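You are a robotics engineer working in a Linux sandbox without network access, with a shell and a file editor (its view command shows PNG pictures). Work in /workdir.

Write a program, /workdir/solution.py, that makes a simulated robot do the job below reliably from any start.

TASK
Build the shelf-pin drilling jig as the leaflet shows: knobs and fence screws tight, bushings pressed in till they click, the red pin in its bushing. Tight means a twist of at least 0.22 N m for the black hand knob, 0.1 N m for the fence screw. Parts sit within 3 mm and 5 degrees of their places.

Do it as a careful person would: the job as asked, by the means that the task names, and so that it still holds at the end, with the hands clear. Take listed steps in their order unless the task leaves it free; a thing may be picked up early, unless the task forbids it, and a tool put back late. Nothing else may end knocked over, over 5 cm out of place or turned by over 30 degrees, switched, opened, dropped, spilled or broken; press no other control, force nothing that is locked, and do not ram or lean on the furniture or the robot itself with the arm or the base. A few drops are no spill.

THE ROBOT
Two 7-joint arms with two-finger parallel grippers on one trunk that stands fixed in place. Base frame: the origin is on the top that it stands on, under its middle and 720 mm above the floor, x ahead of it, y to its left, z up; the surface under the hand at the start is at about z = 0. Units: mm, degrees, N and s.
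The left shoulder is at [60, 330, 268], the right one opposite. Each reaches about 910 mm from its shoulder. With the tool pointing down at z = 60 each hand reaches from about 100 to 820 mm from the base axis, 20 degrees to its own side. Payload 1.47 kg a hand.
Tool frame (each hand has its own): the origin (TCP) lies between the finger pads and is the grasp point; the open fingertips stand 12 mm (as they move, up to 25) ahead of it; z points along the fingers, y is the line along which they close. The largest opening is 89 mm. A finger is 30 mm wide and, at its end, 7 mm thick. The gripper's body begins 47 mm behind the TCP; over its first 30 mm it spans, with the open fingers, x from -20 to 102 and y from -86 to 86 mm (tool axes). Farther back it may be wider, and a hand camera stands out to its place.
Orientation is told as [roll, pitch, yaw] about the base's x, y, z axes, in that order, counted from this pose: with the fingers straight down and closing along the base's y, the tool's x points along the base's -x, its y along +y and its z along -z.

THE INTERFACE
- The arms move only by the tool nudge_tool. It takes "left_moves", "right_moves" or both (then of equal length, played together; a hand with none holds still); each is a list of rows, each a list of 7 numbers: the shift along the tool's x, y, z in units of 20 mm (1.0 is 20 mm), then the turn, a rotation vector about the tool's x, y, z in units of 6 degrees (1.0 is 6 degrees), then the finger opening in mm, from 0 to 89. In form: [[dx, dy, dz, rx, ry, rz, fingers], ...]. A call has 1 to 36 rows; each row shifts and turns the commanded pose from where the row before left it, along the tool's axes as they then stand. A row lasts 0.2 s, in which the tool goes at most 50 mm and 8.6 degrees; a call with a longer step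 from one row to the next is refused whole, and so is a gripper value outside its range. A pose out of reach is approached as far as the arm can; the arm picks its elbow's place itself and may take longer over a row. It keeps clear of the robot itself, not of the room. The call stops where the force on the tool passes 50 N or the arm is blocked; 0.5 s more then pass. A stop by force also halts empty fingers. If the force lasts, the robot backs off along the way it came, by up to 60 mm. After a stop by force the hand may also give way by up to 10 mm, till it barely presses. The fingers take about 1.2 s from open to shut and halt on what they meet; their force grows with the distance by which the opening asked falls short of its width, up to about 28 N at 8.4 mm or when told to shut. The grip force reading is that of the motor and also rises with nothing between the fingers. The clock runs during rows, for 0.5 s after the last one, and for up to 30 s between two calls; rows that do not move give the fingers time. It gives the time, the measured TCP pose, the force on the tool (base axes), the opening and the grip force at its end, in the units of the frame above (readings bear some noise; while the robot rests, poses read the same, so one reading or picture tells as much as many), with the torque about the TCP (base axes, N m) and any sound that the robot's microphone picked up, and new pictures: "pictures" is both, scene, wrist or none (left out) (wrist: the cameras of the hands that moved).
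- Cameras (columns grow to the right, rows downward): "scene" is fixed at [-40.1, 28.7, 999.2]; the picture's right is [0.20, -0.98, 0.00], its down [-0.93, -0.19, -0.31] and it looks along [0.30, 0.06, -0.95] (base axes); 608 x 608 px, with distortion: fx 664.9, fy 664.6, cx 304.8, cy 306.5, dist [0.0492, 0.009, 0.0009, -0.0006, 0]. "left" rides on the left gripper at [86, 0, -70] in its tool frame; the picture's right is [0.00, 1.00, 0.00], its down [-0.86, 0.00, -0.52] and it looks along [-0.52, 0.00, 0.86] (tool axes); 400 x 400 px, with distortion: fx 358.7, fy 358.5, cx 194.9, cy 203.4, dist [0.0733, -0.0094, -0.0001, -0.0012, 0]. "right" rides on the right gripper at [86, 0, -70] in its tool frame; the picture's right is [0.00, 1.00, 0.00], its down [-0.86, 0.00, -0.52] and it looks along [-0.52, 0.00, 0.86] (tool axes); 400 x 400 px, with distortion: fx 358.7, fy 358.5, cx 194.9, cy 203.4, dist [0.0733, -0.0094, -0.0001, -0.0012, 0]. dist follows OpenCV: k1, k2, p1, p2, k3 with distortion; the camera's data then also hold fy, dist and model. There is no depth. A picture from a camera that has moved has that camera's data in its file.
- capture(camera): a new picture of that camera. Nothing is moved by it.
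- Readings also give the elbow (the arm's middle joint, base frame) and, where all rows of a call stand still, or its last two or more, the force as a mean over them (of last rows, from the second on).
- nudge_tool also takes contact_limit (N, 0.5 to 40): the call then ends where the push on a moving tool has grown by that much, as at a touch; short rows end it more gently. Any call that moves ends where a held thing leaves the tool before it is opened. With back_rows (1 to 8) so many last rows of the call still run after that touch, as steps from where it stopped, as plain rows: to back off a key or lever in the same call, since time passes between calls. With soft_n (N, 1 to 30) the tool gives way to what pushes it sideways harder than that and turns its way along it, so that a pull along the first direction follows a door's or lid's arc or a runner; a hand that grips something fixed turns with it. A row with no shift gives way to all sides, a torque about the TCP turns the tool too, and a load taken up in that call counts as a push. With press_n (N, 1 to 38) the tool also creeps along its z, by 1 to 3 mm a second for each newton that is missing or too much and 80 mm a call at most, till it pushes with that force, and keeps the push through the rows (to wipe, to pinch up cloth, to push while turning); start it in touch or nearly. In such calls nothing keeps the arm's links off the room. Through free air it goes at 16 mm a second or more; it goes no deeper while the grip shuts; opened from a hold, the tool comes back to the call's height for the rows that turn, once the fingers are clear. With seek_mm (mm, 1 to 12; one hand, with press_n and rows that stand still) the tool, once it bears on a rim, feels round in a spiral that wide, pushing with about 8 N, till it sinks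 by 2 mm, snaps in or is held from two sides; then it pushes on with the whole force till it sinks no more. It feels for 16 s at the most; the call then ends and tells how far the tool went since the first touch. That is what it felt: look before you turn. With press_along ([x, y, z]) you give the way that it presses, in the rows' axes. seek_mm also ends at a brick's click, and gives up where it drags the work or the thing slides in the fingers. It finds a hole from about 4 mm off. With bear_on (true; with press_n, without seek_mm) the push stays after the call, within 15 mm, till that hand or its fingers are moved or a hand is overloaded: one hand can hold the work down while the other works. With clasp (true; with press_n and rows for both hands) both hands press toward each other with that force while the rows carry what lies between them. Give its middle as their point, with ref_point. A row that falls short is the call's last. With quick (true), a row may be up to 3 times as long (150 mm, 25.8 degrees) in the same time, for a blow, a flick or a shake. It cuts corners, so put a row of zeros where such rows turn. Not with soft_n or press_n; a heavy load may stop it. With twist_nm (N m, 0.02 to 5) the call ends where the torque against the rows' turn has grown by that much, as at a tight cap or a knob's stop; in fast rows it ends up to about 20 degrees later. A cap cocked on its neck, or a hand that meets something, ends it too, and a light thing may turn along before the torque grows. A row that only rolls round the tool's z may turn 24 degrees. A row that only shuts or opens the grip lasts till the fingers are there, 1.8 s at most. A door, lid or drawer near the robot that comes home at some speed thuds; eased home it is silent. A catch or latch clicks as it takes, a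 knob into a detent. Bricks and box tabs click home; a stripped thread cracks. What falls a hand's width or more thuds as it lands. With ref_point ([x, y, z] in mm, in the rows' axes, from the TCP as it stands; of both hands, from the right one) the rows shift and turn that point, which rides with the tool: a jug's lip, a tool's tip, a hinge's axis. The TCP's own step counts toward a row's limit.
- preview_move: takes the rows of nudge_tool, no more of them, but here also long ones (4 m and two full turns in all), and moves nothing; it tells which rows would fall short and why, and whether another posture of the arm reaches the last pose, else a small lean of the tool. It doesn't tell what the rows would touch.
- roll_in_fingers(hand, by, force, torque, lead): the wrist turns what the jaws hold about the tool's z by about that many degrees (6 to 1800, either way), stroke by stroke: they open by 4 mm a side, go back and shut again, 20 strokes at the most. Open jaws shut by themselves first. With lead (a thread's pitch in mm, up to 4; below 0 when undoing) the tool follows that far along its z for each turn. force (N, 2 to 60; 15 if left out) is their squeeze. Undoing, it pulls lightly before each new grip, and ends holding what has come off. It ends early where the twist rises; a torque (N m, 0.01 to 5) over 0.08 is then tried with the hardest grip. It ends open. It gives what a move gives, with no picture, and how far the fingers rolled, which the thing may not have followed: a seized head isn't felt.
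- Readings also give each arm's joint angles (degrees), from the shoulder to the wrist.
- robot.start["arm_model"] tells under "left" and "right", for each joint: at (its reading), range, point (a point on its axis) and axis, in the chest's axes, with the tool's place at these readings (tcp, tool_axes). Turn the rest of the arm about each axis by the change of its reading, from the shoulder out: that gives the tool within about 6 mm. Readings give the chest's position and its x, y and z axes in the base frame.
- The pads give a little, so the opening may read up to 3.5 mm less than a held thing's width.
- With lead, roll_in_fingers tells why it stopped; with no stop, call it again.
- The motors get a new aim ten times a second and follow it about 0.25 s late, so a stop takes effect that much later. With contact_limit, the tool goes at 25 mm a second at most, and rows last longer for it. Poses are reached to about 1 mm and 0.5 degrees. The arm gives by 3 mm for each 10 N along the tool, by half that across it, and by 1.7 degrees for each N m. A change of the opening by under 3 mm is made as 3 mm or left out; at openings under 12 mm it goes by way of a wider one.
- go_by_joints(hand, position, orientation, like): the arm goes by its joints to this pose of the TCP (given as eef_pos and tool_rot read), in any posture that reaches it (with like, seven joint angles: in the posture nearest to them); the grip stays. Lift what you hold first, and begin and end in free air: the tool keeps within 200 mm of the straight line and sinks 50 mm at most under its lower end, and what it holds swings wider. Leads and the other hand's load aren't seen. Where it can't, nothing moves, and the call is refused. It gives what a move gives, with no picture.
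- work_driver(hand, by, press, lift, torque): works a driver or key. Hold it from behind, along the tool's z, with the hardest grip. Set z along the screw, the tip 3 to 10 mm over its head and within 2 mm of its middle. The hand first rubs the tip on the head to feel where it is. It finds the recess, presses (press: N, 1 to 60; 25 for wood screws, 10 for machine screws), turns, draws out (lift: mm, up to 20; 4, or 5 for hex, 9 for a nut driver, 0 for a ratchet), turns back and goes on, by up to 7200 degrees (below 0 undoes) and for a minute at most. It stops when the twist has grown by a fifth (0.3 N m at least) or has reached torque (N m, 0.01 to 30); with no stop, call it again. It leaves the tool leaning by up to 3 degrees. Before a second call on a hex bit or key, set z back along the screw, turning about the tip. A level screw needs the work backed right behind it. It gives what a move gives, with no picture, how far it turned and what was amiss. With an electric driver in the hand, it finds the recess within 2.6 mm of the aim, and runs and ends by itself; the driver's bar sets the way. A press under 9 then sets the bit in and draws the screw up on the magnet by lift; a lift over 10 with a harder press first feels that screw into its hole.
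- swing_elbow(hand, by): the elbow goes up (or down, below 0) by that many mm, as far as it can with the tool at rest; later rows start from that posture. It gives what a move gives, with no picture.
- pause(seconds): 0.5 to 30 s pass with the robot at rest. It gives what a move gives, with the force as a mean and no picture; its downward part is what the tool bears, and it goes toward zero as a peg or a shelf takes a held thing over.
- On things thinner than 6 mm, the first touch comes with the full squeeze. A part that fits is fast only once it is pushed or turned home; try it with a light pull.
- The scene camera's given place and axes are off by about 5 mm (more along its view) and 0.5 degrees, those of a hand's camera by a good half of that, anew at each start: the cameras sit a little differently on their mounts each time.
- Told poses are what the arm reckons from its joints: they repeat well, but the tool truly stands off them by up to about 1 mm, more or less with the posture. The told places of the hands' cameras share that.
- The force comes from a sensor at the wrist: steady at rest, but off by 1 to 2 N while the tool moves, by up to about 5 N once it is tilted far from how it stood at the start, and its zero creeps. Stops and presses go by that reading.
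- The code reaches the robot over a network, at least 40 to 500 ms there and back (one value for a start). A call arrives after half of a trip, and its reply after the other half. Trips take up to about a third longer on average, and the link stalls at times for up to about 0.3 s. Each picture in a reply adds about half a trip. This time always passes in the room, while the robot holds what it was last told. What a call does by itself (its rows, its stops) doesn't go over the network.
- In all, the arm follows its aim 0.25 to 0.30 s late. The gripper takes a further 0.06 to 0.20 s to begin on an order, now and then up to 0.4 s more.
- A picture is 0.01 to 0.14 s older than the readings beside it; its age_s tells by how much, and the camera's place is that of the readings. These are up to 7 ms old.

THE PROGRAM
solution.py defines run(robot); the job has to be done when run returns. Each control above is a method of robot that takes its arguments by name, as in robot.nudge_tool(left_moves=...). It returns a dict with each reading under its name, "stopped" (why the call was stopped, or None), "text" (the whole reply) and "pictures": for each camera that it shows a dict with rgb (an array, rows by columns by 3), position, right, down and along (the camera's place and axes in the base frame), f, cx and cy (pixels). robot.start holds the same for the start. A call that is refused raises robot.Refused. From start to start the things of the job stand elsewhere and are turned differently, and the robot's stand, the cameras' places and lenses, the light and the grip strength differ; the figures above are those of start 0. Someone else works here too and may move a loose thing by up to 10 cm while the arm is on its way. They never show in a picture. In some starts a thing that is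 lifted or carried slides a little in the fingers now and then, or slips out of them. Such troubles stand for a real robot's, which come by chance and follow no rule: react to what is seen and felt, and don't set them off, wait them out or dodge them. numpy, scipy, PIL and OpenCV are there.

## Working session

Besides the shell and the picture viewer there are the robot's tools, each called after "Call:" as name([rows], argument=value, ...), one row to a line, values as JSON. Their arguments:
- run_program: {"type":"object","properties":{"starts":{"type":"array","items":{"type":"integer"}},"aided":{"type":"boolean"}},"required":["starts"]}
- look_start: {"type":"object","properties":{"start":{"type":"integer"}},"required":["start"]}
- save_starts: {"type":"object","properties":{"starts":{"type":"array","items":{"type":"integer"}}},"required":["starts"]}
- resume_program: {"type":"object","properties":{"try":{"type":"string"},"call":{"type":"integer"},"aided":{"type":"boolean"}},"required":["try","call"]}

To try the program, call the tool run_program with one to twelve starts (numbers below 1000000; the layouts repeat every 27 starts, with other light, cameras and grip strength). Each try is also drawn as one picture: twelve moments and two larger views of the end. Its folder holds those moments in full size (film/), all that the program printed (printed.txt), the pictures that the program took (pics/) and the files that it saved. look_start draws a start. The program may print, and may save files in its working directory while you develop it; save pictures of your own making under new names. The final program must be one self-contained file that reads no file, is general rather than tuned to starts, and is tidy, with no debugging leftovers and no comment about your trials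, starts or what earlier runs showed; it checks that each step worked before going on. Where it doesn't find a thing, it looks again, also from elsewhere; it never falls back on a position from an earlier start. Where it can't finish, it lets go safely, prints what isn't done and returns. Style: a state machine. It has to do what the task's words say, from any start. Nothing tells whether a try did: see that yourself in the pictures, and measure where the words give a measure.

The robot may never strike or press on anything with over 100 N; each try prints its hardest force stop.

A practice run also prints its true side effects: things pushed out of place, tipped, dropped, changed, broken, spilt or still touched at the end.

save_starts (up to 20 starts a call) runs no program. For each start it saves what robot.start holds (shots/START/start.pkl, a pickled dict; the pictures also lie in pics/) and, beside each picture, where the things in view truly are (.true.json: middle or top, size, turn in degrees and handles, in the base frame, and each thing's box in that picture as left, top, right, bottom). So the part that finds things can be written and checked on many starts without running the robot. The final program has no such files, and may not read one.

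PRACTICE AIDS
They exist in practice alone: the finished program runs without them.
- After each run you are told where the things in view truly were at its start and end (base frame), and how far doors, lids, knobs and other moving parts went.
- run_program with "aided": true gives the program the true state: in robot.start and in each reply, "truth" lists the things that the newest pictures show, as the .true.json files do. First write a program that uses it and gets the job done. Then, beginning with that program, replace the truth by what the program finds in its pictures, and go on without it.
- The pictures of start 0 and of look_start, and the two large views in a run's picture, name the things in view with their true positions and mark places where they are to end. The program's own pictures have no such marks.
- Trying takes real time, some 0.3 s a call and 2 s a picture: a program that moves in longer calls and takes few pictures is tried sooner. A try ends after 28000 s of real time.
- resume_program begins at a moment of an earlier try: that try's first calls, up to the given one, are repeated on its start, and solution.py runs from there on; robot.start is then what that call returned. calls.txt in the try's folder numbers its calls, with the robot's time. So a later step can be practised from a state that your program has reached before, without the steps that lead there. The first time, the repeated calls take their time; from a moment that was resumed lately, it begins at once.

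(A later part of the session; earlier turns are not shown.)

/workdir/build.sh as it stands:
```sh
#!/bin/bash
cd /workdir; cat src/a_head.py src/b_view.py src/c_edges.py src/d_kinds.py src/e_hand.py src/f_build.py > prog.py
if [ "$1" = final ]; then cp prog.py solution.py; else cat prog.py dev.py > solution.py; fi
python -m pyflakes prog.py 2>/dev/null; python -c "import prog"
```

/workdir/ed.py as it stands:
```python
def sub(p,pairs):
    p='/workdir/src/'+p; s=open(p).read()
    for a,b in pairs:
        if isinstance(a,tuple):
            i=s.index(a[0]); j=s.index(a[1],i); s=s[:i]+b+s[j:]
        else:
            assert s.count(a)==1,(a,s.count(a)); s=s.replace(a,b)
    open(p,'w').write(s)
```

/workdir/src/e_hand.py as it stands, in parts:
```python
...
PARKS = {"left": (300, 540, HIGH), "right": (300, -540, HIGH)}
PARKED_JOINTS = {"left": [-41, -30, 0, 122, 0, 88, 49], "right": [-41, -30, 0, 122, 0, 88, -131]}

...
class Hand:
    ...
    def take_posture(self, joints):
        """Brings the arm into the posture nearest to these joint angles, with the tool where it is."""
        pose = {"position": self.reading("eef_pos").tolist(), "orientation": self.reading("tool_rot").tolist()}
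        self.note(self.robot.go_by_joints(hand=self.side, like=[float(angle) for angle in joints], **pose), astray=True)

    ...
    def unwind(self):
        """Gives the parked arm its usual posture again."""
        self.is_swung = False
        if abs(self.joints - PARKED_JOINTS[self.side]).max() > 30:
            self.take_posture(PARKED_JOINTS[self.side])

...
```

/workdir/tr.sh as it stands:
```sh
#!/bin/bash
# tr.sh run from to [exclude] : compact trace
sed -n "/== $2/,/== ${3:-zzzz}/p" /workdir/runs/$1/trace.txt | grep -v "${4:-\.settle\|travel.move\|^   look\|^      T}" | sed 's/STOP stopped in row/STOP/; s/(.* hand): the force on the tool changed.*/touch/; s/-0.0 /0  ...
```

```bash
cd /workdir && cut -c1-230 runs/047_start193/printed.txt | sed 's/hand would fall short/short/; s/no clear posture reaches the last pose from here/NOPOST/; s/another posture of the arm reaches the last pose/OTHERPOST/' | head -24; grep -h "pinch.slide\|take.grip" runs/028_start31/trace.txt runs/037_start139/trace.txt runs/036_start139/trace.txt runs/030_start31/trace.txt runs/029_start31/trace.txt| grep "\[20[0-9]\.[0-9] [23]" | cut -c1-130 | head
```

```text
right [ 301.9 -541.3  319.9] [ -37.8  -30.9   -2.5  130.3   -1.4   80.7 -129.9] [ -25.  -266.9  546. ] None
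   (204, -274) -120 left short: row 23, 24, 25, 26, 27, 28 (row 23: the arm would meet the other arm; short by 40.0 mm and 0.0 degrees; OTHERPOST)
   (204, -274) -170 left short: row 24, 25, 26, 27, 28 (row 24: the arm would meet the other arm; short by 26.0 mm and 0.0 degrees; NOPOST; it does with the tool 
   (185, -300) -120 left short: row 22, 23, 24, 25, 26, 27, 28, 29 (row 22: the arm would meet the other arm; short by 24.0 mm and 1.0 degrees; NOPOST; it does wi
   (185, -300) -170 left short: row 25, 26, 27, 28, 29 (row 25: the arm would meet the other arm; short by 34.0 mm and 0.0 degrees; NOPOST; it does with the tool 
right [ 301.9 -541.7  320.1] [  11.3  -41.8  -36.6  129.1  -23.6   86.8 -106.5] [ -93.9 -393.   515. ] None
   (204, -274) -120 every row is in reach
   (204, -274) -170 every row is in reach
   (185, -300) -120 every row is in reach
   (185, -300) -170 every row is in reach
right [ 302.  -542.   319.9] [ 41.  -62.6 -46.5 126.4 -41.7 102.6 -85.9] [ -99.  -519.1  435. ] None
   (204, -274) -120 every row is in reach
   (204, -274) -170 every row is in reach
   (185, -300) -120 every row is in reach
   (185, -300) -170 left short: row 26, 27, 28, 29 (row 26: the arm would meet the other arm; short by 40.0 mm and 0.0 degrees; OTHERPOST)
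left [299.5 539.2 320.8] [-41.8 -31.8   0.6 130.9   0.2  80.6  48.6] [-21.1 255.9 545. ] None
   (204, 315) -90 right short: row 22, 24, 25, 26, 27, 28, 29 (row 22: the arm is stretched; short by 11.0 mm and 0.0 degrees; NOPOST; it does with the tool tur
   (204, 315) -30 right short: row 22, 24, 25, 26, 27, 28, 29 (row 22: the arm is stretched; short by 10.0 mm and 1.0 degrees; NOPOST; it does with the tool tur
   (190, 330) -90 right short: row 20, 21, 22, 23, 24, 25, 26, 27, 28, 29 (row 20: the arm would meet the other arm; short by 20.0 mm and 0.0 degrees; NOPOST; i
   (190, 330) -30 right short: row 19, 20, 21, 22, 23, 24, 25, 26, 27, 28, 29 (row 19: the arm would meet the other arm; short by 27.0 mm and 2.0 degrees; no clear posture reaches the last pose from her
left [299.7 539.6 320.8] [  9.7 -41.9 -35.2 129.7 -23.2  86.6  73.3] [-96. 388. 515.] None
   (204, 315) -90 right short: row 22, 29 (row 22: the arm is stretched; short by 11.0 mm and 0.0 degrees; NOPOST; it does with the tool turned by [0.0, 15.0, 0
   (204, 315) -30 right short: row 22, 24, 25, 26, 27, 28, 29 (row 22: the arm is stretched; short by 10.0 mm and 1.0 degrees; NOPOST; it does with the tool tur
   (190, 330) -90 right short: row 22, 24, 25, 26, 27, 28, 29 (row 22: the arm is stretched; short by 22.0 mm and 0.0 degrees; NOPOST; it does with the tool tur
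#511 947 r take.grip [204.1 266.2 52.5] [-0.1 0.0 -90.2] F[0.2 0.2 0.0] Tz-0.03 w 18.0  
#435 791 r take.grip [204.1 315.7 52.6] [0.0 0.0 -100.2] F[0.2 0.1 -0.5] Tz-0.01 w 17.7  
#488 888 r take.grip [203.9 214.8 52.6] [0.4 0.1 -89.6] F[0.2 0.0 -0.3] Tz-0.02 w 18.0  
#533 994 r take.grip [203.6 265.3 52.3] [0.2 -0.1 -89.9] F[0.2 -0.2 0.0] Tz-0.03 w 18.0  
#435 788 r take.grip [204.3 315.5 51.6] [0.0 0.0 -89.7] F[0.0 0.1 -0.5] Tz-0.01 w 18.0  
```

```bash
cd /workdir && python - <<'E'
from ed import sub
sub('e_hand.py',[('PARKED_JOINTS = {"left": [-41, -30, 0, 122, 0, 88, 49], "right": [-41, -30, 0, 122, 0, 88, -131]}',
 'PARKED_JOINTS = {"left": [10, -42, -36, 129, -23, 87, 73], "right": [10, -42, -36, 129, -23, 87, -107]}'),
 ('''        """Gives the parked arm its usual posture again."""''','''        """Gives the parked arm its usual posture, with the elbow out of the other arm's way."""'''),
 ('.max() > 30:\n            self.take_posture(PARKED','.max() > 15:\n            self.take_posture(PARKED')])
E
./build.sh; W=170 ./tr.sh 045_start175 "fit guide bar" "fit washer 1" "spot_jig\|travel.move\|^   look\|^      T\|   find [^g]" | head -50
```

```text
== fit guide bar 1 call 94 t 208.1
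   fit sight_jig [29] [271.26 59.87 -0.13 18.00] d [0.47 -0.31 0.03] 1.00
   fit sight_jig [29] [271.26 59.87 -0.13 18.00] d [0.00 0.00 0.00] 1.00
   fit guide bar/examine [30, 31] [372.85 90.97 -3.12 18.00] d [-0.61 -0.06 0.01] 1.00
#101 217 l settle.move [373.1 90.1 51.7] y-93.1 w 47.1 J[-8 44 -10]  
#102 219 l pinch.slide [373.3 90.1 41.7] y-93.2 w 47.1 J[-7 43 -13]  STOP 8 touch
#103 220 l pinch.slide [373.5 90.2 41.7] y-93.1 w 47.1 J[-7 43 -14]  STOP 2 touch
!! fit guide bar 1 Trouble('the fingers do not get round the guide bar')
#104 222 l free_hands.grip [373.5 90.2 41.6] y-93.2 w 57.2 J[-7 43 -14]  
#105 225 l free_hands.slide [372.9 90.4 160.4] y-93.2 w 57.2 J[-6 43 11]  
   find guide bar [36, 37] [367.9 147.0 -3.4 18.0] 0.88*0.88
   find guide bar [33, 34, 35, 36, 37, 38, 39, 40, 41, 42] [367.8 147.2 -3.4 18.0] 0.84*0.77
== fit guide bar 1 call 129 t 267.5
   fit sight_jig [43] [270.89 59.71 -0.23 18.00] d [-0.73 -0.90 -0.09] 1.00
   fit sight_jig [43] [270.89 59.70 -0.23 18.00] d [-0.00 -0.01 0.00] 1.00
   fit guide bar/examine [44, 45] [367.41 147.00 -3.42 18.00] d [-0.51 0.03 -0.01] 1.00
#137 289 l settle.move [368.0 146.0 51.4] y-93.5 w 46.7 J[-38 69 3]  
#138 290 l pinch.settle [367.2 145.6 51.2] y-93.5 w 46.7 J[-38 69 2]  
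#139 291 l pinch.settle [367.9 147.0 51.3] y-93.5 w 46.7 J[-38 69 2]  
#140 292 l pinch.settle [366.8 145.8 51.3] y-93.0 w 46.7 J[-37 69 4]  
#141 293 l pinch.settle [368.1 146.0 52.3] y-93.5 w 46.7 J[-38 69 2]  
#142 296 l pinch.slide [367.8 146.3 28.9] y-93.5 w 46.7 J[-33 61 -18]  
#143 298 l pinch.grip [367.6 146.3 28.8] y-93.5 F[-1.1 0.4 1.3] Tz0.11 w 35.9 J[-33 61 -18]  
#144 300 l lift.slide [367.6 146.2 54.6] y-93.5 F[-0.1 0.1 -1.1] w 35.9 J[-37 69 5]  
   fit sight_jig [46] [270.92 59.95 -0.11 18.00] d [0.04 0.25 0.12] 1.00
   fit sight_jig [46] [270.92 59.95 -0.11 18.00] d [0.00 -0.00 0.00] 1.00
   fit held [46] [249.31 60.14 -0.16 149.97] d [-0.03 0.00 -0.03] 0.90
   fit held [46] [249.31 60.14 -0.16 149.97] d [-0.03 0.00 -0.03] 0.90
   fit held [46] [249.34 60.14 -0.12 149.69] d [0.00 -0.00 0.00] 0.78
#147 305 l settle.move [249.1 59.5 113.1] y-90.2 F[-0.1 -0.2 -1.6] w 35.9 J[-10 66 44]  
#148 310 l insert.slide [249.2 59.5 95.9] y-90.2 F[-0.2 -0.2 -1.3] w 35.9 J[-12 70 45]  
#149 314 l insert.slide [249.3 58.8 66.8] y-90.2 Tz-0.08 w 35.9 J[-18 78 46]  STOP 12 touch
#150 315 l let_go.grip [249.3 58.7 66.8] y-90.1 w 44.5 J[-18 78 46]  
#151 316 l let_go.slide [249.3 59.6 87.2] y-90.2 w 44.5 J[-14 72 45]  
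#152 318 l let_go.slide [248.8 59.7 160.3] y-90.2 w 44.5 J[-7 58 40]  
   fit sight_jig [47] [270.86 59.81 -0.21 18.00] d [-0.06 -0.14 -0.09] 0.94
   fit sight_jig [47] [270.86 59.81 -0.21 18.00] d [0.00 -0.00 0.00] 0.94
   fit guide bar/is_seen_on [47] [249.13 59.45 -0.13 56.00] d [0.27 -0.45 0.07] 0.88
== fit washer 1 call 154 t 318.8
```

Call:
run_program(starts=[220,163,168,169,171,174], aided=true)

```text
start 220: the program ran to its end; ended at 1156 s after 582 calls; force stops 0; side effects: none; picture: runs/048_start220/film.png
truly, at the start (base frame, mm): jig base middle [220.0, 10.0, 37.0], turned -90.0 degrees; guide bar middle [332.0, -21.0, 9.0], turned -95.0 degrees; jig fence middle [397.0, 8.0, 10.0], turned -86.0 degrees; jig spacer middle [308.0, 206.0, 10.0], turned -101.0 degrees; fender washer middle [204.0, -215.0, 29.0], turned -90.0 degrees; jig spacer middle [309.0, 282.0, 10.0], turned -89.0 degrees; fender washer middle [204.0, -274.0, 29.0], turned -89.0 degrees; index pin middle [256.0, -295.0, 26.0], turned -90.0 degrees; drill bushing middle [204.0, 265.0, 21.0], turned -90.0 degrees; drill bushing middle [204.0, 215.0, 21.0], turned -90.0 degrees; drill bushing middle [256.0, 315.0, 21.0], turned -90.0 degrees; drill bushing middle [256.0, 265.0, 21.0], turned -90.0 degrees; drill bushing middle [256.0, 215.0, 21.0], turned -90.0 degrees; black hand knob middle [406.0, 203.0, 11.0], turned -104.0 degrees; fence screw middle [256.0, -195.0, 21.0], turned -90.0 degrees; black hand knob middle [283.0, 379.0, 11.0], turned -50.0 degrees
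truly, at the end (base frame, mm): jig base middle [223.0, 10.0, 37.0], turned -91.0 degrees; guide bar middle [201.0, 10.0, 47.0], turned -91.0 degrees; jig fence middle [397.0, 8.0, 10.0], turned -86.0 degrees; fender washer middle [198.0, -115.0, 57.0], turned -75.0 degrees; index pin middle [256.0, -295.0, 26.0], turned -90.0 degrees; drill bushing middle [204.0, 315.0, 21.0], turned -90.0 degrees; drill bushing middle [204.0, 265.0, 21.0], turned -90.0 degrees; drill bushing middle [204.0, 215.0, 21.0], turned -90.0 degrees; drill bushing middle [256.0, 315.0, 21.0], turned -90.0 degrees; drill bushing middle [256.0, 265.0, 21.0], turned -90.0 degrees; drill bushing middle [256.0, 215.0, 21.0], turned -90.0 degrees; black hand knob middle [198.0, -115.0, 76.0], turned 15.0 degrees; fence screw middle [256.0, -195.0, 21.0], turned -90.0 degrees; black hand knob middle [204.0, 135.0, 69.0], turned -92.0 degrees; fence screw middle [256.0, -245.0, 21.0], turned -90.0 degrees; padauk strip middle [236.0, 568.0, 16.0], turned -91.0 degrees
start knob 2: the fingers missed the knob
tighten knob 2: the right hand did not get to its place
tighten knob 2: the right hand did not get to its place
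tighten knob 2: the right hand did not get to its place
tighten knob 2: the right hand did not get to its place
tighten knob 2: the right hand did not get to its place
tighten knob 2: the right hand did not get to its place
tighten knob 2: the right hand did not get to its place
Not done: "tighten knob 2" and all that follows it.
calls 582 t 1155.6 cpu 70

start 163: the program ran to its end; ended at 735 s after 393 calls; force stops 0; side effects: none; picture: runs/048_start163/film.png
truly, at the start (base frame, mm): jig base middle [270.0, 60.0, 37.0], turned -90.0 degrees; guide bar middle [371.0, 44.0, 9.0], turned -94.0 degrees; jig fence middle [439.0, 34.0, 10.0], turned -94.0 degrees; jig spacer middle [364.0, 243.0, 10.0], turned -59.0 degrees; fender washer middle [247.0, -185.0, 19.0], turned -96.0 degrees; jig spacer middle [380.0, 333.0, 10.0], turned -109.0 degrees; fender washer middle [254.0, -225.0, 29.0], turned -90.0 degrees; index pin middle [306.0, -245.0, 26.0], turned -90.0 degrees; drill bushing middle [254.0, 365.0, 21.0], turned -90.0 degrees; drill bushing middle [254.0, 315.0, 21.0], turned -90.0 degrees; drill bushing middle [254.0, 265.0, 21.0], turned -90.0 degrees; drill bushing middle [306.0, 365.0, 21.0], turned -90.0 degrees; drill bushing middle [306.0, 315.0, 21.0], turned -90.0 degrees; drill bushing middle [306.0, 265.0, 21.0], turned -90.0 degrees; black hand knob middle [460.0, 236.0, 11.0], turned -73.0 degrees; fence screw middle [306.0, -145.0, 21.0], turned -90.0 degrees
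truly, at the end (base frame, mm): jig base middle [270.0, 60.0, 37.0], turned -90.0 degrees; guide bar middle [248.0, 60.0, 47.0], turned -90.0 degrees; jig fence middle [439.0, 34.0, 10.0], turned -94.0 degrees; fender washer middle [248.0, 185.0, 57.0], turned -35.0 degrees; fender washer middle [248.0, -65.0, 57.0], turned -71.0 degrees; index pin middle [306.0, -245.0, 26.0], turned -90.0 degrees; drill bushing middle [254.0, 365.0, 21.0], turned -90.0 degrees; drill bushing middle [254.0, 315.0, 21.0], turned -90.0 degrees; drill bushing middle [254.0, 265.0, 21.0], turned -90.0 degrees; drill bushing middle [306.0, 365.0, 21.0], turned -90.0 degrees; drill bushing middle [306.0, 315.0, 21.0], turned -90.0 degrees; drill bushing middle [306.0, 265.0, 21.0], turned -90.0 degrees; black hand knob middle [460.0, 236.0, 11.0], turned -73.0 degrees; fence screw middle [306.0, -145.0, 21.0], turned -90.0 degrees; black hand knob middle [475.0, 312.0, 11.0], turned -36.0 degrees; fence screw middle [306.0, -195.0, 21.0], turned -90.0 degrees
start knob 1: no knob is in sight
start knob 1: no knob is in sight
start knob 1: no knob is in sight
start knob 1: no knob is in sight
start knob 1: no knob is in sight
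start knob 1: no knob is in sight
start knob 1: no knob is in sight
Not done: "start knob 1" and all that follows it.
calls 393 t 735.1 cpu 99

start 168: the program ran to its end; ended at 1457 s after 730 calls; force stops 0; side effects: none; picture: runs/048_start168/film.png
truly, at the start (base frame, mm): jig base middle [270.0, 60.0, 37.0], turned -90.0 degrees; guide bar middle [381.0, 76.0, 9.0], turned -96.0 degrees; jig fence middle [456.0, 13.0, 10.0], turned -92.0 degrees; jig spacer middle [451.0, 160.0, 10.0], turned -73.0 degrees; fender washer middle [254.0, -165.0, 29.0], turned -90.0 degrees; jig spacer middle [366.0, 383.0, 10.0], turned -69.0 degrees; fender washer middle [251.0, -244.0, 19.0], turned -89.0 degrees; index pin middle [306.0, -245.0, 26.0], turned -90.0 degrees; drill bushing middle [254.0, 365.0, 21.0], turned -90.0 degrees; drill bushing middle [254.0, 315.0, 21.0], turned -90.0 degrees; drill bushing middle [254.0, 265.0, 21.0], turned -90.0 degrees; drill bushing middle [306.0, 365.0, 21.0], turned -90.0 degrees; drill bushing middle [306.0, 315.0, 21.0], turned -90.0 degrees; drill bushing middle [306.0, 265.0, 21.0], turned -90.0 degrees; black hand knob middle [414.0, 274.0, 11.0], turned -90.0 degrees; fence screw middle [306.0, -145.0, 21.0], turned -90.0 degrees
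truly, at the end (base frame, mm): jig base middle [271.0, 57.0, 37.0], turned -93.0 degrees; guide bar middle [249.0, 57.0, 47.0], turned -93.0 degrees; jig fence middle [295.0, 55.0, 24.0], turned -92.0 degrees; index pin middle [253.0, 137.0, 59.0], turned -93.0 degrees; drill bushing middle [251.0, 105.0, 53.0], turned -93.0 degrees; drill bushing middle [248.0, 41.0, 53.0], turned -92.0 degrees; drill bushing middle [252.0, 137.0, 53.0], turned -94.0 degrees; drill bushing middle [247.0, 9.0, 53.0], turned -92.0 degrees; drill bushing middle [245.0, -23.0, 53.0], turned -93.0 degrees; drill bushing middle [249.0, 73.0, 53.0], turned -93.0 degrees; black hand knob middle [254.0, 183.0, 69.0], turned -133.0 degrees; fence screw middle [293.0, -14.0, 21.0], turned 175.0 degrees; black hand knob middle [243.0, -67.0, 69.0], turned -130.0 degrees; fence screw middle [299.0, 126.0, 21.0], turned -168.0 degrees; pressure bar middle [283.0, 520.0, 15.0], turned -90.0 degrees; maple strip middle [280.0, 570.0, 16.0], turned -91.0 degrees
The jig is built.
calls 730 t 1456.5 cpu 25

start 169: the program ran to its end; ended at 1394 s after 744 calls; force stops 1, the hardest at 50 N; side effects: none; picture: runs/048_start169/film.png
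truly, at the start (base frame, mm): jig base middle [270.0, 60.0, 37.0], turned -90.0 degrees; guide bar middle [374.0, 84.0, 9.0], turned -91.0 degrees; jig fence middle [436.0, 5.0, 10.0], turned -81.0 degrees; jig spacer middle [461.0, 176.0, 10.0], turned -96.0 degrees; fender washer middle [254.0, -165.0, 29.0], turned -90.0 degrees; jig spacer middle [371.0, 365.0, 10.0], turned -106.0 degrees; fender washer middle [250.0, -205.0, 19.0], turned -90.0 degrees; index pin middle [306.0, -245.0, 26.0], turned -90.0 degrees; drill bushing middle [254.0, 365.0, 21.0], turned -90.0 degrees; drill bushing middle [254.0, 315.0, 21.0], turned -90.0 degrees; drill bushing middle [254.0, 265.0, 21.0], turned -90.0 degrees; drill bushing middle [306.0, 365.0, 21.0], turned -90.0 degrees; drill bushing middle [306.0, 315.0, 21.0], turned -90.0 degrees; drill bushing middle [306.0, 265.0, 21.0], turned -90.0 degrees; black hand knob middle [375.0, 290.0, 11.0], turned -122.0 degrees; fence screw middle [306.0, -145.0, 21.0], turned -90.0 degrees
truly, at the end (base frame, mm): jig base middle [271.0, 65.0, 37.0], turned -90.0 degrees; guide bar middle [249.0, 64.0, 47.0], turned -89.0 degrees; jig fence middle [296.0, 65.0, 24.0], turned -89.0 degrees; jig spacer middle [249.0, 190.0, 28.0], turned 155.0 degrees; fender washer middle [251.0, -61.0, 57.0], turned -74.0 degrees; jig spacer middle [251.0, -61.0, 28.0], turned -105.0 degrees; fender washer middle [248.0, 189.0, 57.0], turned -69.0 degrees; index pin middle [248.0, 144.0, 59.0], turned -90.0 degrees; drill bushing middle [248.0, 144.0, 53.0], turned -89.0 degrees; drill bushing middle [250.0, -16.0, 53.0], turned -89.0 degrees; drill bushing middle [249.0, 80.0, 53.0], turned -90.0 degrees; drill bushing middle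 [250.0, 16.0, 53.0], turned -89.0 degrees; drill bushing middle [250.0, 48.0, 53.0], turned -90.0 degrees; drill bushing middle [249.0, 112.0, 53.0], turned -89.0 degrees; black hand knob middle [248.0, 190.0, 69.0], turned -168.0 degrees; fence screw middle [297.0, -5.0, 21.0], turned -166.0 degrees
The jig is built.
calls 744 t 1394.0 cpu 26

start 171: the program ran to its end; ended at 1400 s after 791 calls; force stops 0; side effects: none; picture: runs/048_start171/film.png
truly, at the start (base frame, mm): jig base middle [270.0, 60.0, 37.0], turned -90.0 degrees; guide bar middle [383.0, 44.0, 9.0], turned -95.0 degrees; jig fence middle [446.0, 93.0, 10.0], turned -91.0 degrees; jig spacer middle [365.0, 237.0, 10.0], turned -91.0 degrees; fender washer middle [252.0, -150.0, 24.0], turned -92.0 degrees; jig spacer middle [383.0, 370.0, 10.0], turned -89.0 degrees; fender washer middle [260.0, -240.0, 24.0], turned -85.0 degrees; index pin middle [306.0, -245.0, 26.0], turned -90.0 degrees; drill bushing middle [254.0, 365.0, 21.0], turned -90.0 degrees; drill bushing middle [254.0, 315.0, 21.0], turned -90.0 degrees; drill bushing middle [254.0, 265.0, 21.0], turned -90.0 degrees; drill bushing middle [306.0, 365.0, 21.0], turned -90.0 degrees; drill bushing middle [306.0, 315.0, 21.0], turned -90.0 degrees; drill bushing middle [306.0, 265.0, 21.0], turned -90.0 degrees; black hand knob middle [354.0, 319.0, 11.0], turned -87.0 degrees; fence screw middle [306.0, -145.0, 21.0], turned -90.0 degrees
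truly, at the end (base frame, mm): jig base middle [267.0, 62.0, 37.0], turned -92.0 degrees; guide bar middle [245.0, 62.0, 47.0], turned -92.0 degrees; jig fence middle [292.0, 61.0, 24.0], turned -92.0 degrees; index pin middle [247.0, 142.0, 59.0], turned -91.0 degrees; drill bushing middle [243.0, -18.0, 53.0], turned -92.0 degrees; drill bushing middle [245.0, 46.0, 53.0], turned -91.0 degrees; drill bushing middle [244.0, 14.0, 53.0], turned -91.0 degrees; drill bushing middle [246.0, 78.0, 53.0], turned -91.0 degrees; drill bushing middle [246.0, 110.0, 53.0], turned -91.0 degrees; drill bushing middle [247.0, 142.0, 53.0], turned -92.0 degrees; black hand knob middle [241.0, -63.0, 69.0], turned -44.0 degrees; fence screw middle [294.0, 131.0, 21.0], turned -165.0 degrees; black hand knob middle [249.0, 188.0, 69.0], turned -123.0 degrees; fence screw middle [290.0, -9.0, 21.0], turned -165.0 degrees; pressure bar middle [283.0, 520.0, 15.0], turned -90.0 degrees; maple strip middle [280.0, 570.0, 16.0], turned -91.0 degrees
The jig is built.
calls 791 t 1400.3 cpu 25

start 174: the program ran to its end; ended at 1794 s after 839 calls; force stops 0; side effects: none; picture: runs/048_start174/film.png
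truly, at the start (base frame, mm): jig base middle [270.0, 60.0, 37.0], turned -90.0 degrees; guide bar middle [367.0, 69.0, 9.0], turned -89.0 degrees; jig fence middle [429.0, 81.0, 10.0], turned -85.0 degrees; jig spacer middle [355.0, 252.0, 10.0], turned -80.0 degrees; fender washer middle [254.0, -180.0, 25.0], turned -86.0 degrees; jig spacer middle [371.0, 389.0, 10.0], turned -104.0 degrees; fender washer middle [254.0, -225.0, 29.0], turned -90.0 degrees; index pin middle [306.0, -245.0, 26.0], turned -90.0 degrees; drill bushing middle [254.0, 365.0, 21.0], turned -90.0 degrees; drill bushing middle [254.0, 315.0, 21.0], turned -90.0 degrees; drill bushing middle [254.0, 265.0, 21.0], turned -90.0 degrees; drill bushing middle [306.0, 365.0, 21.0], turned -90.0 degrees; drill bushing middle [306.0, 315.0, 21.0], turned -90.0 degrees; drill bushing middle [306.0, 265.0, 21.0], turned -90.0 degrees; black hand knob middle [431.0, 265.0, 11.0], turned -76.0 degrees; fence screw middle [306.0, -145.0, 21.0], turned -90.0 degrees
truly, at the end (base frame, mm): jig base middle [271.0, 63.0, 37.0], turned -94.0 degrees; guide bar middle [249.0, 64.0, 47.0], turned -94.0 degrees; jig fence middle [296.0, 61.0, 24.0], turned 86.0 degrees; index pin middle [255.0, 143.0, 59.0], turned -106.0 degrees; drill bushing middle [246.0, 16.0, 53.0], turned -94.0 degrees; drill bushing middle [248.0, 48.0, 53.0], turned -74.0 degrees; drill bushing middle [244.0, -16.0, 53.0], turned -94.0 degrees; drill bushing middle [251.0, 80.0, 53.0], turned -85.0 degrees; drill bushing middle [255.0, 143.0, 53.0], turned -94.0 degrees; drill bushing middle [253.0, 112.0, 53.0], turned -94.0 degrees; black hand knob middle [258.0, 189.0, 69.0], turned -120.0 degrees; fence screw middle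 [301.0, 130.0, 21.0], turned -168.0 degrees; black hand knob middle [240.0, -60.0, 69.0], turned -131.0 degrees; fence screw middle [291.0, -9.0, 21.0], turned -168.0 degrees; pressure bar middle [283.0, 520.0, 15.0], turned -90.0 degrees; maple strip middle [280.0, 570.0, 16.0], turned -91.0 degrees
fit fence 1: the fence has slipped from the fingers
fit fence 1: the fence has slipped from the fingers
The jig is built.
calls 839 t 1794.1 cpu 50
```

```bash
cd /workdir; W=150 ./tr.sh 048_start220 "tighten knob 2" "zzz" "spot_jig\|^   look\|^      T\|   find\|   fit" | head -22; echo; W=200 ./tr.sh 048_start163 "survey" "fit spacer 1" "spot_jig\|^   look\|^      T\|travel" | grep -i "knob\|==\|leaf" | head -12
```

```text
== tighten knob 2 call 350 t 659.5
#351 661 l travel.move [197.1 90.5 160.3] y-89.5 w 53.6 J[27 32 24]  
#353 663 l travel.move [199.5 89.3 90.6] y-90.4 w 53.6 J[26 39 27]  
#354 664 l settle.move [200.4 89.9 88.5] y-90.4 w 53.6 J[26 39 27]  
#355 666 l tighten_knob.slide [200.5 89.9 66.8] y-90.4 w 53.6 J[24 41 27]  
#356 668 l tighten_knob.grip [200.3 90.1 66.6] y-90.4 Tz0.05 w 36.0 J[24 41 27]  
#357 672 r travel.move [252.7 9.1 285.2] y-63.8 w 44.9 J[26 29 10]  
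!! tighten knob 2 OutOfReach('the right hand did not get to its place')
#358 676 r travel.move [300.3 -539.5 320.2] y-90.1 w 44.9 J[6 -34 -21]  
#359 677 l free_hands.grip [200.3 90.0 66.6] y-89.9 w 45.6 J[24 41 27]  
#360 680 l free_hands.slide [199.9 90.0 160.8] y-89.9 F[0.1 -0.4 -1.2] w 45.6 J[27 32 23]  
#361 684 l travel.move [301.6 539.5 319.3] y-89.9 w 45.6 J[17 -39 -27]  
#362 688 l travel.move [329.3 179.9 321.5] y-90.4 F[-0.1 -0.5 -1.0] w 88.4 J[29 -0 0]  
#364 694 l travel.move [245.5 309.9 320.4] y-90.3 w 88.4 J[24 -9 -8]  
#366 696 l travel.move [296.1 390.7 320.2] y-89.9 w 88.4 J[23 -22 -18]  
#368 698 l travel.move [346.0 309.6 320.5] y-90.0 F[0 -0.5 -1.1] w 88.4 J[28 -17 -11]  
#370 701 l travel.move [345.4 99.5 320.2] y-90.0 w 88.4 J[36 2 1]  
#372 703 l travel.move [275.2 100.5 320.1] y-89.9 F[0.1 -0.4 -1.1] w 88.4 J[40 5 3]  
#374 705 l travel.move [144.9 81.0 319.7] y-89.9 F[0.2 -0.3 -1.0] w 88.4 J[46 16 12]  
#376 710 l travel.move [300.8 541.4 322.5] y-90.0 F[-0.2 -0.2 -1.1] w 88.4 J[27 -43 -33]  
#377 712 l unwind.take_posture [300.9 541.1 322.6] y-90.0 F[0.1 -0.4 -1.0] w 88.4 J[10 -36 -23]  
#378 715 r travel.move [323.5 -219.3 320.8] y-90.1 w 88.8 J[18 4 2]  

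== survey the bench call 36 t 89.3
   find knob [14, 15, 16, 17, 18]
   find knob [14, 15, 16, 17, 18, 19, 20]
== fit spacer 1 call 53 t 114.8
```

```bash
cd /workdir && cat src/d_kinds.py; grep -n "def find_leaflet" -A32 src/b_view.py src/c_edges.py src/d_kinds.py | head -5
```

```text
# ---------------------------------------------------------------- the things of the job

# size: half width, half length and height. tops: the heights at which its top may be met.
# bite: how far below its top the fingertips take it.
Kind = namedtuple("Kind", "name size outlines search tops bite body", defaults=[None])
# A round part: its colour, its cylinders as (radius, depth of the upper end, of the lower end), the
# tilts at which it can lie, and how much of its top end is left free when it is picked up lying.
Body = namedtuple("Body", "colour cylinders tilts free")


def board(name, size, colour, outlines, bite=0):
    return Kind(name, size, outlines, partial(find_board, size, colour), (size[2],), bite)


def disc(name, radius, score, outlines, tops, bite, body):
    return Kind(name, (radius, radius, body.cylinders[-1][2]), outlines, partial(find_round, score), tops, bite, body)


def holes(radius, ys, x=0, depth=0):
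    return [circle(-radius, BRIGHT, centre=(x, y, -depth)) for y in ys]


BASE = board("base", (55, 146, BASE_TOP), "other",
             [rectangle((55, 146), BRIGHT, HIDDEN, 0.4), *holes(3.5, SCREW_YS, FENCE_X, 4)])
BASE_CLOSE_UP = [rectangle((55, 146), BRIGHT, 0, 0.4), *BASE.outlines[1:]]
BAR = board("guide bar", (18, 143, 18), "red",
            [rectangle((18, 143), RED, 18, 0.1), *holes(6.2, BUSHING_YS), *holes(4.4, STUD_YS)], 14)
FENCE = board("fence", (10, 100, 20), "other", [rectangle((10, 100), BRIGHT, HIDDEN, 0.3), *holes(3.3, SCREW_YS)], 12)
BUSHING_TRAY = board("bushing tray", (45, 72.5, 24), "other", [rectangle((45, 72.5), BRIGHT, HIDDEN, 0.3)])
PARTS_TRAY = board("parts tray", (45, 72.5, 18), "other", [rectangle((45, 72.5), BRIGHT, HIDDEN, 0.3)])
SPACER = disc("spacer", 14, spacer_score, [circle(13.7, BLUE, HIDDEN, (0, 0, -0.8)), circle(-4.6, BLUE, 0, (0, 0, -0.8))],
              (20,), 14, Body("blue", [(14, 0, 20)], (90,), 11))
WASHER = disc("washer", 12, washer_score, [circle(11.7, STEEL, 0.3)], (20, PEG_TOP, 2), 5,
              Body("steel", [(12, 0, 2)], (25, 50), 0))
LEANING_WASHER = WASHER._replace(name="leaning washer", outlines=[circle(11.7, STEEL, 0.3, tilt=29)], tops=(25.4,))
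KNOB = disc("knob", 17, knob_score, [circle(7.6, BRIGHT), circle(-4.4, BRIGHT)], (22.5,), 13.5,
            Body("dark or brass", [(15.5, 0, 12), (9.5, 12, 22.5)], (53, 90, 180), 14.5))
BUSHING = disc("bushing", 9, bushing_score, [circle(8.6, STEEL, HIDDEN)], (33,), 6.5,
               Body("steel", [(9, 0, 9), (6, 9, 25)], (80, 180), 12))
PIN = disc("pin", 9, pin_score, [circle(9, RED, 13.5, (0, 0, -1.5))], (49,), 13,
           Body("red or steel", [(9, 0, 15), (2.5, 15, 47)], (90, 180), 19))
SCREW = disc("screw", 5.4, screw_score, [circle(5.3, STEEL, HIDDEN, (0, 0, -0.5))], (38,), 7,
             Body("steel", [(5.4, 0, 4), (3, 4, 34)], (84, 180), 11))
DRIVER = Kind("driver", (21, 21, 220), [panel_end(PANEL_TOP, 1), panel_end(PANEL_FOOT, -1)], find_driver, (DRIVER_TOP,), 49.5)
STAND_OUTLINES = [rectangle(STAND_SIZE, BRIGHT)]
UNIT_CIRCLE = circle(1, BRIGHT).points


class Thing:
    """A thing of some kind at some pose. Its colours fit by `score`, and this `share` of its edges shows.

    If it has fallen, its top leans towards its heading by `tilt`.
    """

    def __init__(self, kind, pose, score=1.0, share=1.0, tilt=0):
        self.kind, self.pose, self.score, self.share, self.tilt = kind, np.array(pose, float), score, share, tilt

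    @property
    def is_round(self):
        return self.kind.body is not None

    @property
    def axes(self):
        return turn(self.pose[2]) @ turn(self.tilt, "y")

    def point(self, depth):
        """The point of its axis at this depth below its top."""
        return self.pose[[0, 1, 3]] - depth * self.axes[:, 2]

    @property
    def middle(self):
        return self.point(self.kind.size[2] / 2)

    @property
    def blocks(self):
        x, y, height = self.kind.size
        if self.tilt:
            x, y, half = abs(turn(self.tilt, "y")) @ (x, y, height / 2)
            return [box((*self.middle[:2], self.pose[2], self.middle[2] + half), (x, y, 2 * half))]
        return post(self.pose, self.pose[3], x, height) if self.is_round else [box(self.pose, self.kind.size)]

    def solids(self, margin=0):
        """Points on the rims of each of its cylinders, swollen by the margin."""
        axes = self.axes
        return [np.vstack([self.pose[[0, 1, 3]] + ((radius + margin) * UNIT_CIRCLE - (0, 0, depth)) @ axes.T
                           for depth in (upper - margin, lower + margin)])
                for radius, upper, lower in self.kind.body.cylinders]

    def brass_face(self, eye):
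        """Points round that end of a knob's brass core which shows to this eye, if one does."""
        return [self.point(depth) + radius * UNIT_CIRCLE @ self.axes.T for radius, depth, way in ((7.6, 0, 1), (8.5, 22.5, -1))
                if way * (eye - self.point(depth)) @ self.axes[:, 2] > 0]

    def measured(self, views, reach=4, blocks=()):
        pose, share = fit(views, self.kind.outlines, self.pose, reach, blocks, (1, 1, not self.is_round, 0))
        return Thing(self.kind, pose, self.score, share)


def find(kind, views, centre, half, pegs=(), least=0.5, hints=(), tops=()):
    """The things of this kind that the views show round this place, best first."""
    guesses = [Thing(kind, *guess) for top in tops or kind.tops for guess in kind.search(views, centre, half, top)]
    things = [guess.measured(views, reach) for guess in (*guesses, *hints) for reach in (2, 5)]
    if kind is WASHER:
        things += [leaning_washer(views, guess, peg) for guess in guesses for peg in pegs
                   if 8 < apart(guess.pose, peg) < 24]
    found = []
    for thing in sorted(things, key=lambda thing: -thing.share * thing.score):
        if thing.share > least and all(apart(thing.pose, other.pose) > 1.7 * kind.size[0] for other in found):
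            found.append(thing)
    return found


def leaning_washer(views, washer, peg):
    """The washer, taken to lean with its high edge on this peg."""
    for reach in (5, 2):
        pose = (*washer.pose[:2], bearing(peg, washer.pose), *LEANING_WASHER.tops)
        washer = Thing(LEANING_WASHER, pose, washer.score).measured(views, reach)
    return washer


def fallen(kind, x, y, height, heading, tilt):
    """A thing with its middle at this place."""
    top = np.array([x, y, height]) + (turn(heading) @ turn(tilt, "y"))[:, 2] * kind.size[2] / 2
    return Thing(kind, (*top[:2], heading, top[2]), tilt=tilt)


def rest_height(kind, tilt):
    """How high a round part's middle is over what it rests on."""
    return -np.vstack(fallen(kind, 0, 0, 0, 0, tilt).solids())[:, 2].min()


def fit_fallen(kind, views, place, floor, step, blocks):
    """The round part, upright or not, whose silhouettes best fit the views round this place on this floor."""
    middle = np.array([[*place[:2], floor + 10]])
    views = sorted(views, key=lambda view: (not view.sees(middle)[0], np.linalg.norm(view.eye - middle)))[:5]
    chart = Chart(views, place, kind.size[2] / 2 + 24, floor + rest_height(kind, kind.body.tilts[0]), step, blocks)

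    def misfit(figures):
        thing = fallen(kind, *figures)
        inner, outer = ([points.clip((-np.inf, -np.inf, floor)) for points in thing.solids(margin)] for margin in (0, 3))
        brass = chart.contrast("brass", thing.brass_face, outer) if kind is KNOB else 0
        return -chart.contrast(kind.body.colour, lambda eye: inner, outer) - brass / 3

    def refined(figures, steps):
        moves = np.diag(steps)[np.nonzero(steps)[0]]
        best = minimize(lambda amounts: misfit(figures + amounts @ moves), np.zeros(len(moves)), method="Nelder-Mead",
                        options={"initial_simplex": np.eye(len(moves) + 1, len(moves), -1), "xatol": 0.05, "fatol": 0.003})
        return best.fun, figures + best.x @ moves

    guesses = [(*place[:2], top - kind.size[2] / 2, 0, 0) for top in kind.tops if 0 < top - floor < kind.size[2]]
    for tilt in (0, *kind.body.tilts):
        choice = [(*place[:2], floor + rest_height(kind, tilt), heading, tilt) for heading in range(0, 180, 20)]
        heading = min(choice, key=misfit)[3]
        guesses += [(*choice[0][:3], heading + flip, tilt) for flip in ((0, 180) if tilt % 180 else (0,))]
    fits = [refined(np.array(guess), (4, 4, 0, 15 * (guess[4] % 180 > 0), 0)) for guess in guesses]
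    fits += [refined(figures, (-2, -2, 0, -8, 0)) for _, figures in fits if figures[4] % 180]
    propped = [refined(figures, (1, 1, 2, 5, -10)) for _, figures in sorted(fits, key=itemgetter(0))[:3] if figures[4] % 180]
    fits += [(value + 0.05, figures) for value, figures in propped if figures[2] > floor + rest_height(kind, figures[4]) - 1.5]
    best = min(fits, key=itemgetter(0))
    thing = fallen(kind, *best[1])
    thing.score = -best[0]
    return thing


def find_fallen(kind, views, centre, half, floor_at, blocks):
    """The round parts of this kind, fallen or not, that show outside the blocks round this place, best first."""
    body, spots = kind.body, []
    span = np.hypot(kind.size[0], kind.size[2] / 2)
    filled = sum(2 * radius * (lower - upper + 4) for radius, upper, lower in body.cylinders) / (np.pi * span ** 2)
    for floor in (0, BASE_TOP, BUSHING_TRAY.size[2]):
        chart = Chart(views, centre, np.add(half, 35), floor + rest_height(kind, body.tilts[0]), 2, blocks)
        around = np.nan_to_num(chart.ring(body.colour, span + 3, span + 9, 0.2))
        score = (chart.ring(body.colour, 0, span, 0.4) + chart.ring(body.colour, 0, span / 2, 0.3)) / 2 - around
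        spots += [(value, pose, floor) for pose, value in chart.peaks([score], filled / 4, 12, half) if floor_at(pose) == floor]
    things = [fit_fallen(kind, views, pose, floor, 1, blocks) for _, pose, floor in sorted(spots, reverse=True)[:10]]
    return sorted((thing for thing in things if thing.score > 0.4), key=lambda thing: -thing.score)
src/b_view.py:179:def find_leaflet(views, centre, half):
src/b_view.py-180-    """The block of the leaflet, which leans back from the line where it meets the table."""
src/b_view.py-181-    chart = Chart(views, centre, np.add(half, (90, LEAFLET_HALF + 40)), 0, 4)
src/b_view.py-182-    headings, scores = np.arange(-30, 31, 3), []
src/b_view.py-183-    for heading in headings:
```

```bash
cd /workdir && cat src/b_view.py
```

```text
# ---------------------------------------------------------------- pictures

class View:
    """A wrist picture with the camera's pose, the tool's pose and what stands in front of the lens."""

    def __init__(self, picture, correction, tcp, tool, blocks):
        self.picture, self.tcp, self.tool, self.blocks = picture, tcp, tool, list(blocks)
        self.rgb = np.asarray(picture["rgb"], np.float32) / 255
        self.linear = self.rgb ** 2.2
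        self.remount(correction)

    def remount(self, correction):
        """Shifts and turns the told camera pose, in the camera's own axes."""
        told = camera_axes(self.picture)
        self.eye = np.array(self.picture["position"], float) + told @ correction[:3]
        self.axes = told @ Rotation.from_rotvec(correction[3:]).as_matrix()

    def pixels(self, points):
        lens = self.picture
        ahead = (points - self.eye) @ self.axes
        x, y = (np.clip(ahead[..., k] / np.maximum(ahead[..., 2], 1), -1.5, 1.5) for k in (0, 1))
        k1, k2, p1, p2, k3 = lens.get("dist", [0] * 5)
        r2 = x * x + y * y
        radial = 1 + r2 * (k1 + r2 * (k2 + r2 * k3))
        u = lens["f"] * (x * radial + 2 * p1 * x * y + p2 * (r2 + 2 * x * x)) + lens["cx"]
        v = lens.get("fy", lens["f"]) * (y * radial + p1 * (r2 + 2 * y * y) + 2 * p2 * x * y) + lens["cy"]
        return u.astype(np.float32), v.astype(np.float32)

    def sample(self, image, points):
        """The image's values at a two-dimensional array of points in space."""
        return cv2.remap(image, *self.pixels(points), cv2.INTER_CUBIC, borderMode=cv2.BORDER_REPLICATE)

    def frames(self, u, v):
        rows, columns = self.rgb.shape[:2]
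        return (u > 4) & (v > 4) & (u < columns - 5) & (v < rows - 5)

    def sees(self, points, blocks=()):
        """Which points lie in the picture with nothing known in front of them."""
        clear = self.frames(*self.pixels(points))
        for origin, axes, low, high in (*self.blocks, *blocks):
            start, ray = (self.eye - origin) @ axes, (points - self.eye) @ axes + 1e-9
            first, second = (low - start) / ray, (high - start) / ray
            enter, leave = np.minimum(first, second).max(-1), np.maximum(first, second).min(-1)
            clear &= ~((enter < leave) & (enter > 0) & (enter < 0.98))
        return clear

    @cached_property
    def colours(self):
        """For each pixel, how much it looks like each of the colours of the job."""
        red, green, blue = cv2.split(cv2.GaussianBlur(self.rgb, (0, 0), 0.7))

        def lead(one, other):
            return (one - other) / (one + other + 0.04)

        is_blue = ramp(lead(blue, green), 0.06, 0.14) * ramp(lead(blue, red), 0.15, 0.3)
        is_table = ramp(lead(green, red), 0.03, 0.08) * ramp(lead(green, blue), -0.08, -0.02)
        is_red = ramp(lead(red, green), 0.15, 0.26)
        is_wood = ramp(lead(red, blue), 0.05, 0.12) * (1 - is_table)
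        other = (1 - is_table) * (1 - is_blue) * (1 - is_red)
        is_grey = other * (1 - is_wood)
        warmth = lead(red, blue) - np.average(lead(red, blue), weights=is_table + 1e-6)
        is_steel = other * ramp(warmth, 0.16, 0.09) * ramp(green, 0.12, 0.22)
        is_brass = ramp(warmth, 0.38, 0.46) * (1 - is_red)
        return {"table": is_table, "not table": 1 - is_table, "blue": is_blue, "red": is_red, "other": other,
                "wood": is_wood * (1 - is_red), "grey": is_grey, "steel": is_steel, "red or steel": is_red + is_steel,
                "brass": is_brass, "dark or brass": is_grey * ramp(green, 0.6, 0.45) + is_brass,
                "orange": ramp(lead(red, blue), 0.33, 0.45) * ramp(lead(red, green), 0.1, 0.16),
                "light": np.log(red + green + 0.1)}


def camera_axes(picture):
    axes = np.array([picture["right"], picture["down"], picture["along"]], float).T
    return Rotation.from_matrix(axes).as_matrix()


# ---------------------------------------------------------------- finding things by their colours

class Chart:
    """Views laid onto one level plane, in which shapes are looked for; blocks that rise above it are left blank."""

    def __init__(self, views, centre, half, height, step, blocks=()):
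        half = np.broadcast_to(half, 2)
        self.xs, self.ys = (centre[k] + np.arange(-half[k], half[k] + step / 2, step) for k in (0, 1))
        self.points = np.stack(np.broadcast_arrays(self.xs[:, None], self.ys, float(height)), -1)
        self.step, self.views, self.maps = step, views, {}
        self.pixels, self.seen = [view.pixels(self.points) for view in views], []
        for view, pixels in zip(views, self.pixels):
            solids = [corners(block, height) for block in (*view.blocks, *blocks) if corners(block, 0)[:, 2].max() > height]
            self.seen.append(view.frames(*pixels) * (1 - self.silhouette(view.eye, solids)))
        self.count = sum(self.seen)

    def colour(self, name):
        """One map of this colour for each view, blank where the view sees nothing."""
        if name not in self.maps:
            self.maps[name] = [seen * cv2.remap(view.colours[name], *pixels, cv2.INTER_CUBIC)
                               for view, pixels, seen in zip(self.views, self.pixels, self.seen)]
        return self.maps[name]

    def grid(self, radius, heading=0):
        """The x and y, in axes of this heading, of the cells round a point."""
        ruler = np.arange(-(radius // self.step), radius // self.step + 1) * self.step
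        return np.einsum("ji,jkl->ikl", turn(heading)[:2, :2], np.meshgrid(ruler, ruler, indexing="ij"))

    def mean(self, name, shape, share=0.6):
        """A colour's mean over the shape laid at each point; NaN where too little of it is seen."""
        kernel = shape.astype(np.float32) / shape.sum()
        total, count, seen = (cv2.filter2D(image, -1, kernel, borderType=cv2.BORDER_CONSTANT)
                              for image in (sum(self.colour(name)), self.count, np.sign(self.count)))
        return np.where(seen > share, total / np.maximum(count, 1e-3), np.nan)

    def ring(self, name, inner, outer, share=0.6):
        distance = np.hypot(*self.grid(outer))
        return self.mean(name, (distance >= inner) & (distance <= outer), share)

    def silhouette(self, eye, solids):
        """The cells that convex solids, each given by points, hide from this eye."""
        cells = np.zeros(self.points.shape[:2], np.float32)
        for points in solids:
            rays = points - eye
            spots = eye[:2] + rays[:, :2] * (self.points[0, 0, 2] - eye[2]) / rays[:, 2:].clip(max=-10) - self.points[0, 0, :2]
            hull = cv2.convexHull(np.round(16 * spots[:, ::-1] / self.step).astype(np.int32))
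            cv2.fillConvexPoly(cells, hull, 1, cv2.LINE_8, 4)
        return cells

    def contrast(self, name, inner, outer):
        """How much more of a colour shows on the solids that `inner` gives for an eye than on the rest of the outer."""
        sums = np.zeros((2, 2))
        for view, seen, colour in zip(self.views, self.seen, self.colour(name)):
            sums += [(np.vdot(cells, colour), np.vdot(cells, seen))
                     for cells in (self.silhouette(view.eye, inner(view.eye)), self.silhouette(view.eye, outer))]
        inside, rim = sums[0], sums[1] - sums[0]
        return inside[0] / (inside[1] + 20) - (rim[0] + 20) / (rim[1] + 20)

    def peaks(self, scores, floor, spacing, half, headings=(0,)):
        """The poses near the middle at which the scores, one for each heading, peak, and those scores."""
        scores = np.nan_to_num(scores, nan=-1)
        score, middle = scores.max(0), (self.xs.mean(), self.ys.mean())
        rows, columns = np.nonzero((score == maximum_filter(score, int(2 * spacing / self.step) | 1)) & (score > floor))
        found = []
        for row, column in sorted(zip(rows, columns), key=lambda cell: -score[cell]):
            x, y, top = self.points[row, column]
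            if np.all(np.abs(np.subtract((x, y), middle)) <= half) and all(apart((x, y), o) > spacing for o, _ in found):
                found.append(((x, y, headings[scores[:, row, column].argmax()], top), min(1, score[row, column])))
        return found


def find_board(size, colour, views, centre, half, top):
    """Poses at which a rectangle of this colour lies by itself, best first."""
    chart = Chart(views, centre, np.add(half, size[1] + 20), top, 3)
    headings, scores = np.arange(-45, 46, 3), []
    for heading in headings:
        across, along = (abs(ruler) - extent for ruler, extent in zip(chart.grid(np.hypot(*size[:2]) + 20, heading), size))
        inside, rim = (across < 0) & (along < 0), (np.maximum(across, along) > -8)
        beside = np.minimum(1, chart.mean(colour, (across > 1) & (across < 14) & (along < 0), 0.3))
        beyond = np.nan_to_num(chart.mean(colour, (along > 1) & (along < 14) & (across < 0), 0.2), nan=0.5)
        body = np.minimum(chart.mean(colour, inside), chart.mean(colour, inside & rim, 0.4))
        scores.append(body * (1 - beside) ** 1.5 * (1 - 0.4 * beyond))
    return chart.peaks(scores, 0.25, 25, half, headings)[:5]


def find_round(score, views, centre, half, top):
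    """Poses at which the top of a round thing shows, best first."""
    chart = Chart(views, centre, np.add(half, 35), top, 1)
    return chart.peaks([score(chart)], 0.4, 12, half)[:12]


def find_driver(views, centre, half, top):
    """Poses at which a cross lies on top of an upright orange body."""
    chart, *lower = (Chart(views, centre, np.add(half, 35), top - depth, 1.5) for depth in (0, 30, 60))
    contrast = chart.ring("light", 9, 15) - chart.ring("light", 0, 4.5)
    cross = 0.9 * ramp(contrast, 0.0, 0.15) + 0.1 * ramp(contrast, 0.15, 1)
    body = ramp(sum(level.ring("orange", 10, 20, 0.3) for level in lower), 0.3, 0.9)
    face = chart.ring("wood", 9, 17) + chart.ring("red", 9, 17)
    free = ramp(chart.ring("table", 28, 34, 0.3) + chart.ring("grey", 28, 34, 0.3), 0.0, 0.3)
    return [((x, y, heading, top), score) for (x, y, _, _), score in chart.peaks([cross * body * face * free], 0.3, 12, half)[:3]
            for heading in range(-36, 37, 12)]


def find_leaflet(views, centre, half):
    """The block of the leaflet, which leans back from the line where it meets the table."""
    chart = Chart(views, centre, np.add(half, (90, LEAFLET_HALF + 40)), 0, 4)
    headings, scores = np.arange(-30, 31, 3), []
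    for heading in headings:
        back, along = chart.grid(LEAFLET_HALF + 40, heading)
        beyond = abs(along) - LEAFLET_HALF
        paper = np.min([chart.mean("other", (back > 0) & (back < 60) & (abs(along - middle) < 70), 0.3)
                        for middle in (-140, 0, 140)], 0)
        before = chart.mean("table", (back < 0) & (back > -10) & (beyond < 0), 0.4)
        beside = chart.mean("table", (back > 0) & (back < 20) & (beyond > 0) & (beyond < 30), 0.2)
        scores.append(paper ** 2 * before * (1 + np.nan_to_num(beside, nan=0.5)) / 2)
    return [Block(np.array([x, y, 0]), turn(heading) @ turn(LEAFLET_LEAN, "y"),
                  np.array([0, -LEAFLET_HALF - 8, -40]), np.array([80, LEAFLET_HALF + 8, LEAFLET_LENGTH]))
            for (x, y, heading, _), _ in chart.peaks(scores, 0.2, 40, half, headings)[:1]]


def spacer_score(chart):
    hole = ramp(chart.ring("light", 6, 12) - chart.ring("light", 0, 3), 0.0, 0.3)
    return chart.ring("blue", 6, 13) * (1 - chart.ring("blue", 22, 30, 0.3)) * (0.5 + 0.5 * hole)


def washer_score(chart):
    return chart.ring("grey", 6, 10) * (1 - chart.ring("grey", 14, 18, 0.3))


def knob_score(chart):
    brass = chart.ring("light", 4.5, 7)
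    star = ramp(brass - chart.ring("light", 9, 13), 0.2, 0.7)
    bore = ramp(brass - chart.ring("light", 0, 3), 0.1, 0.5)
    return star * bore * chart.ring("grey", 9, 13) * ramp(chart.ring("table", 20, 30, 0.3), 0.1, 0.3)


def bushing_score(chart):
    bore = ramp(chart.ring("light", 4.5, 8) - chart.ring("light", 0, 2.5), 0.05, 0.4)
    return chart.ring("grey", 4, 8) * (1 - chart.ring("grey", 11, 14, 0.3)) * bore


def pin_score(chart):
    return chart.ring("red", 5, 8.5) * (1 - chart.ring("red", 10.5, 13, 0.3)) * 1.3


def screw_score(chart):
    return chart.ring("grey", 0, 5) * (1 - chart.ring("grey", 6.5, 9, 0.3))
```

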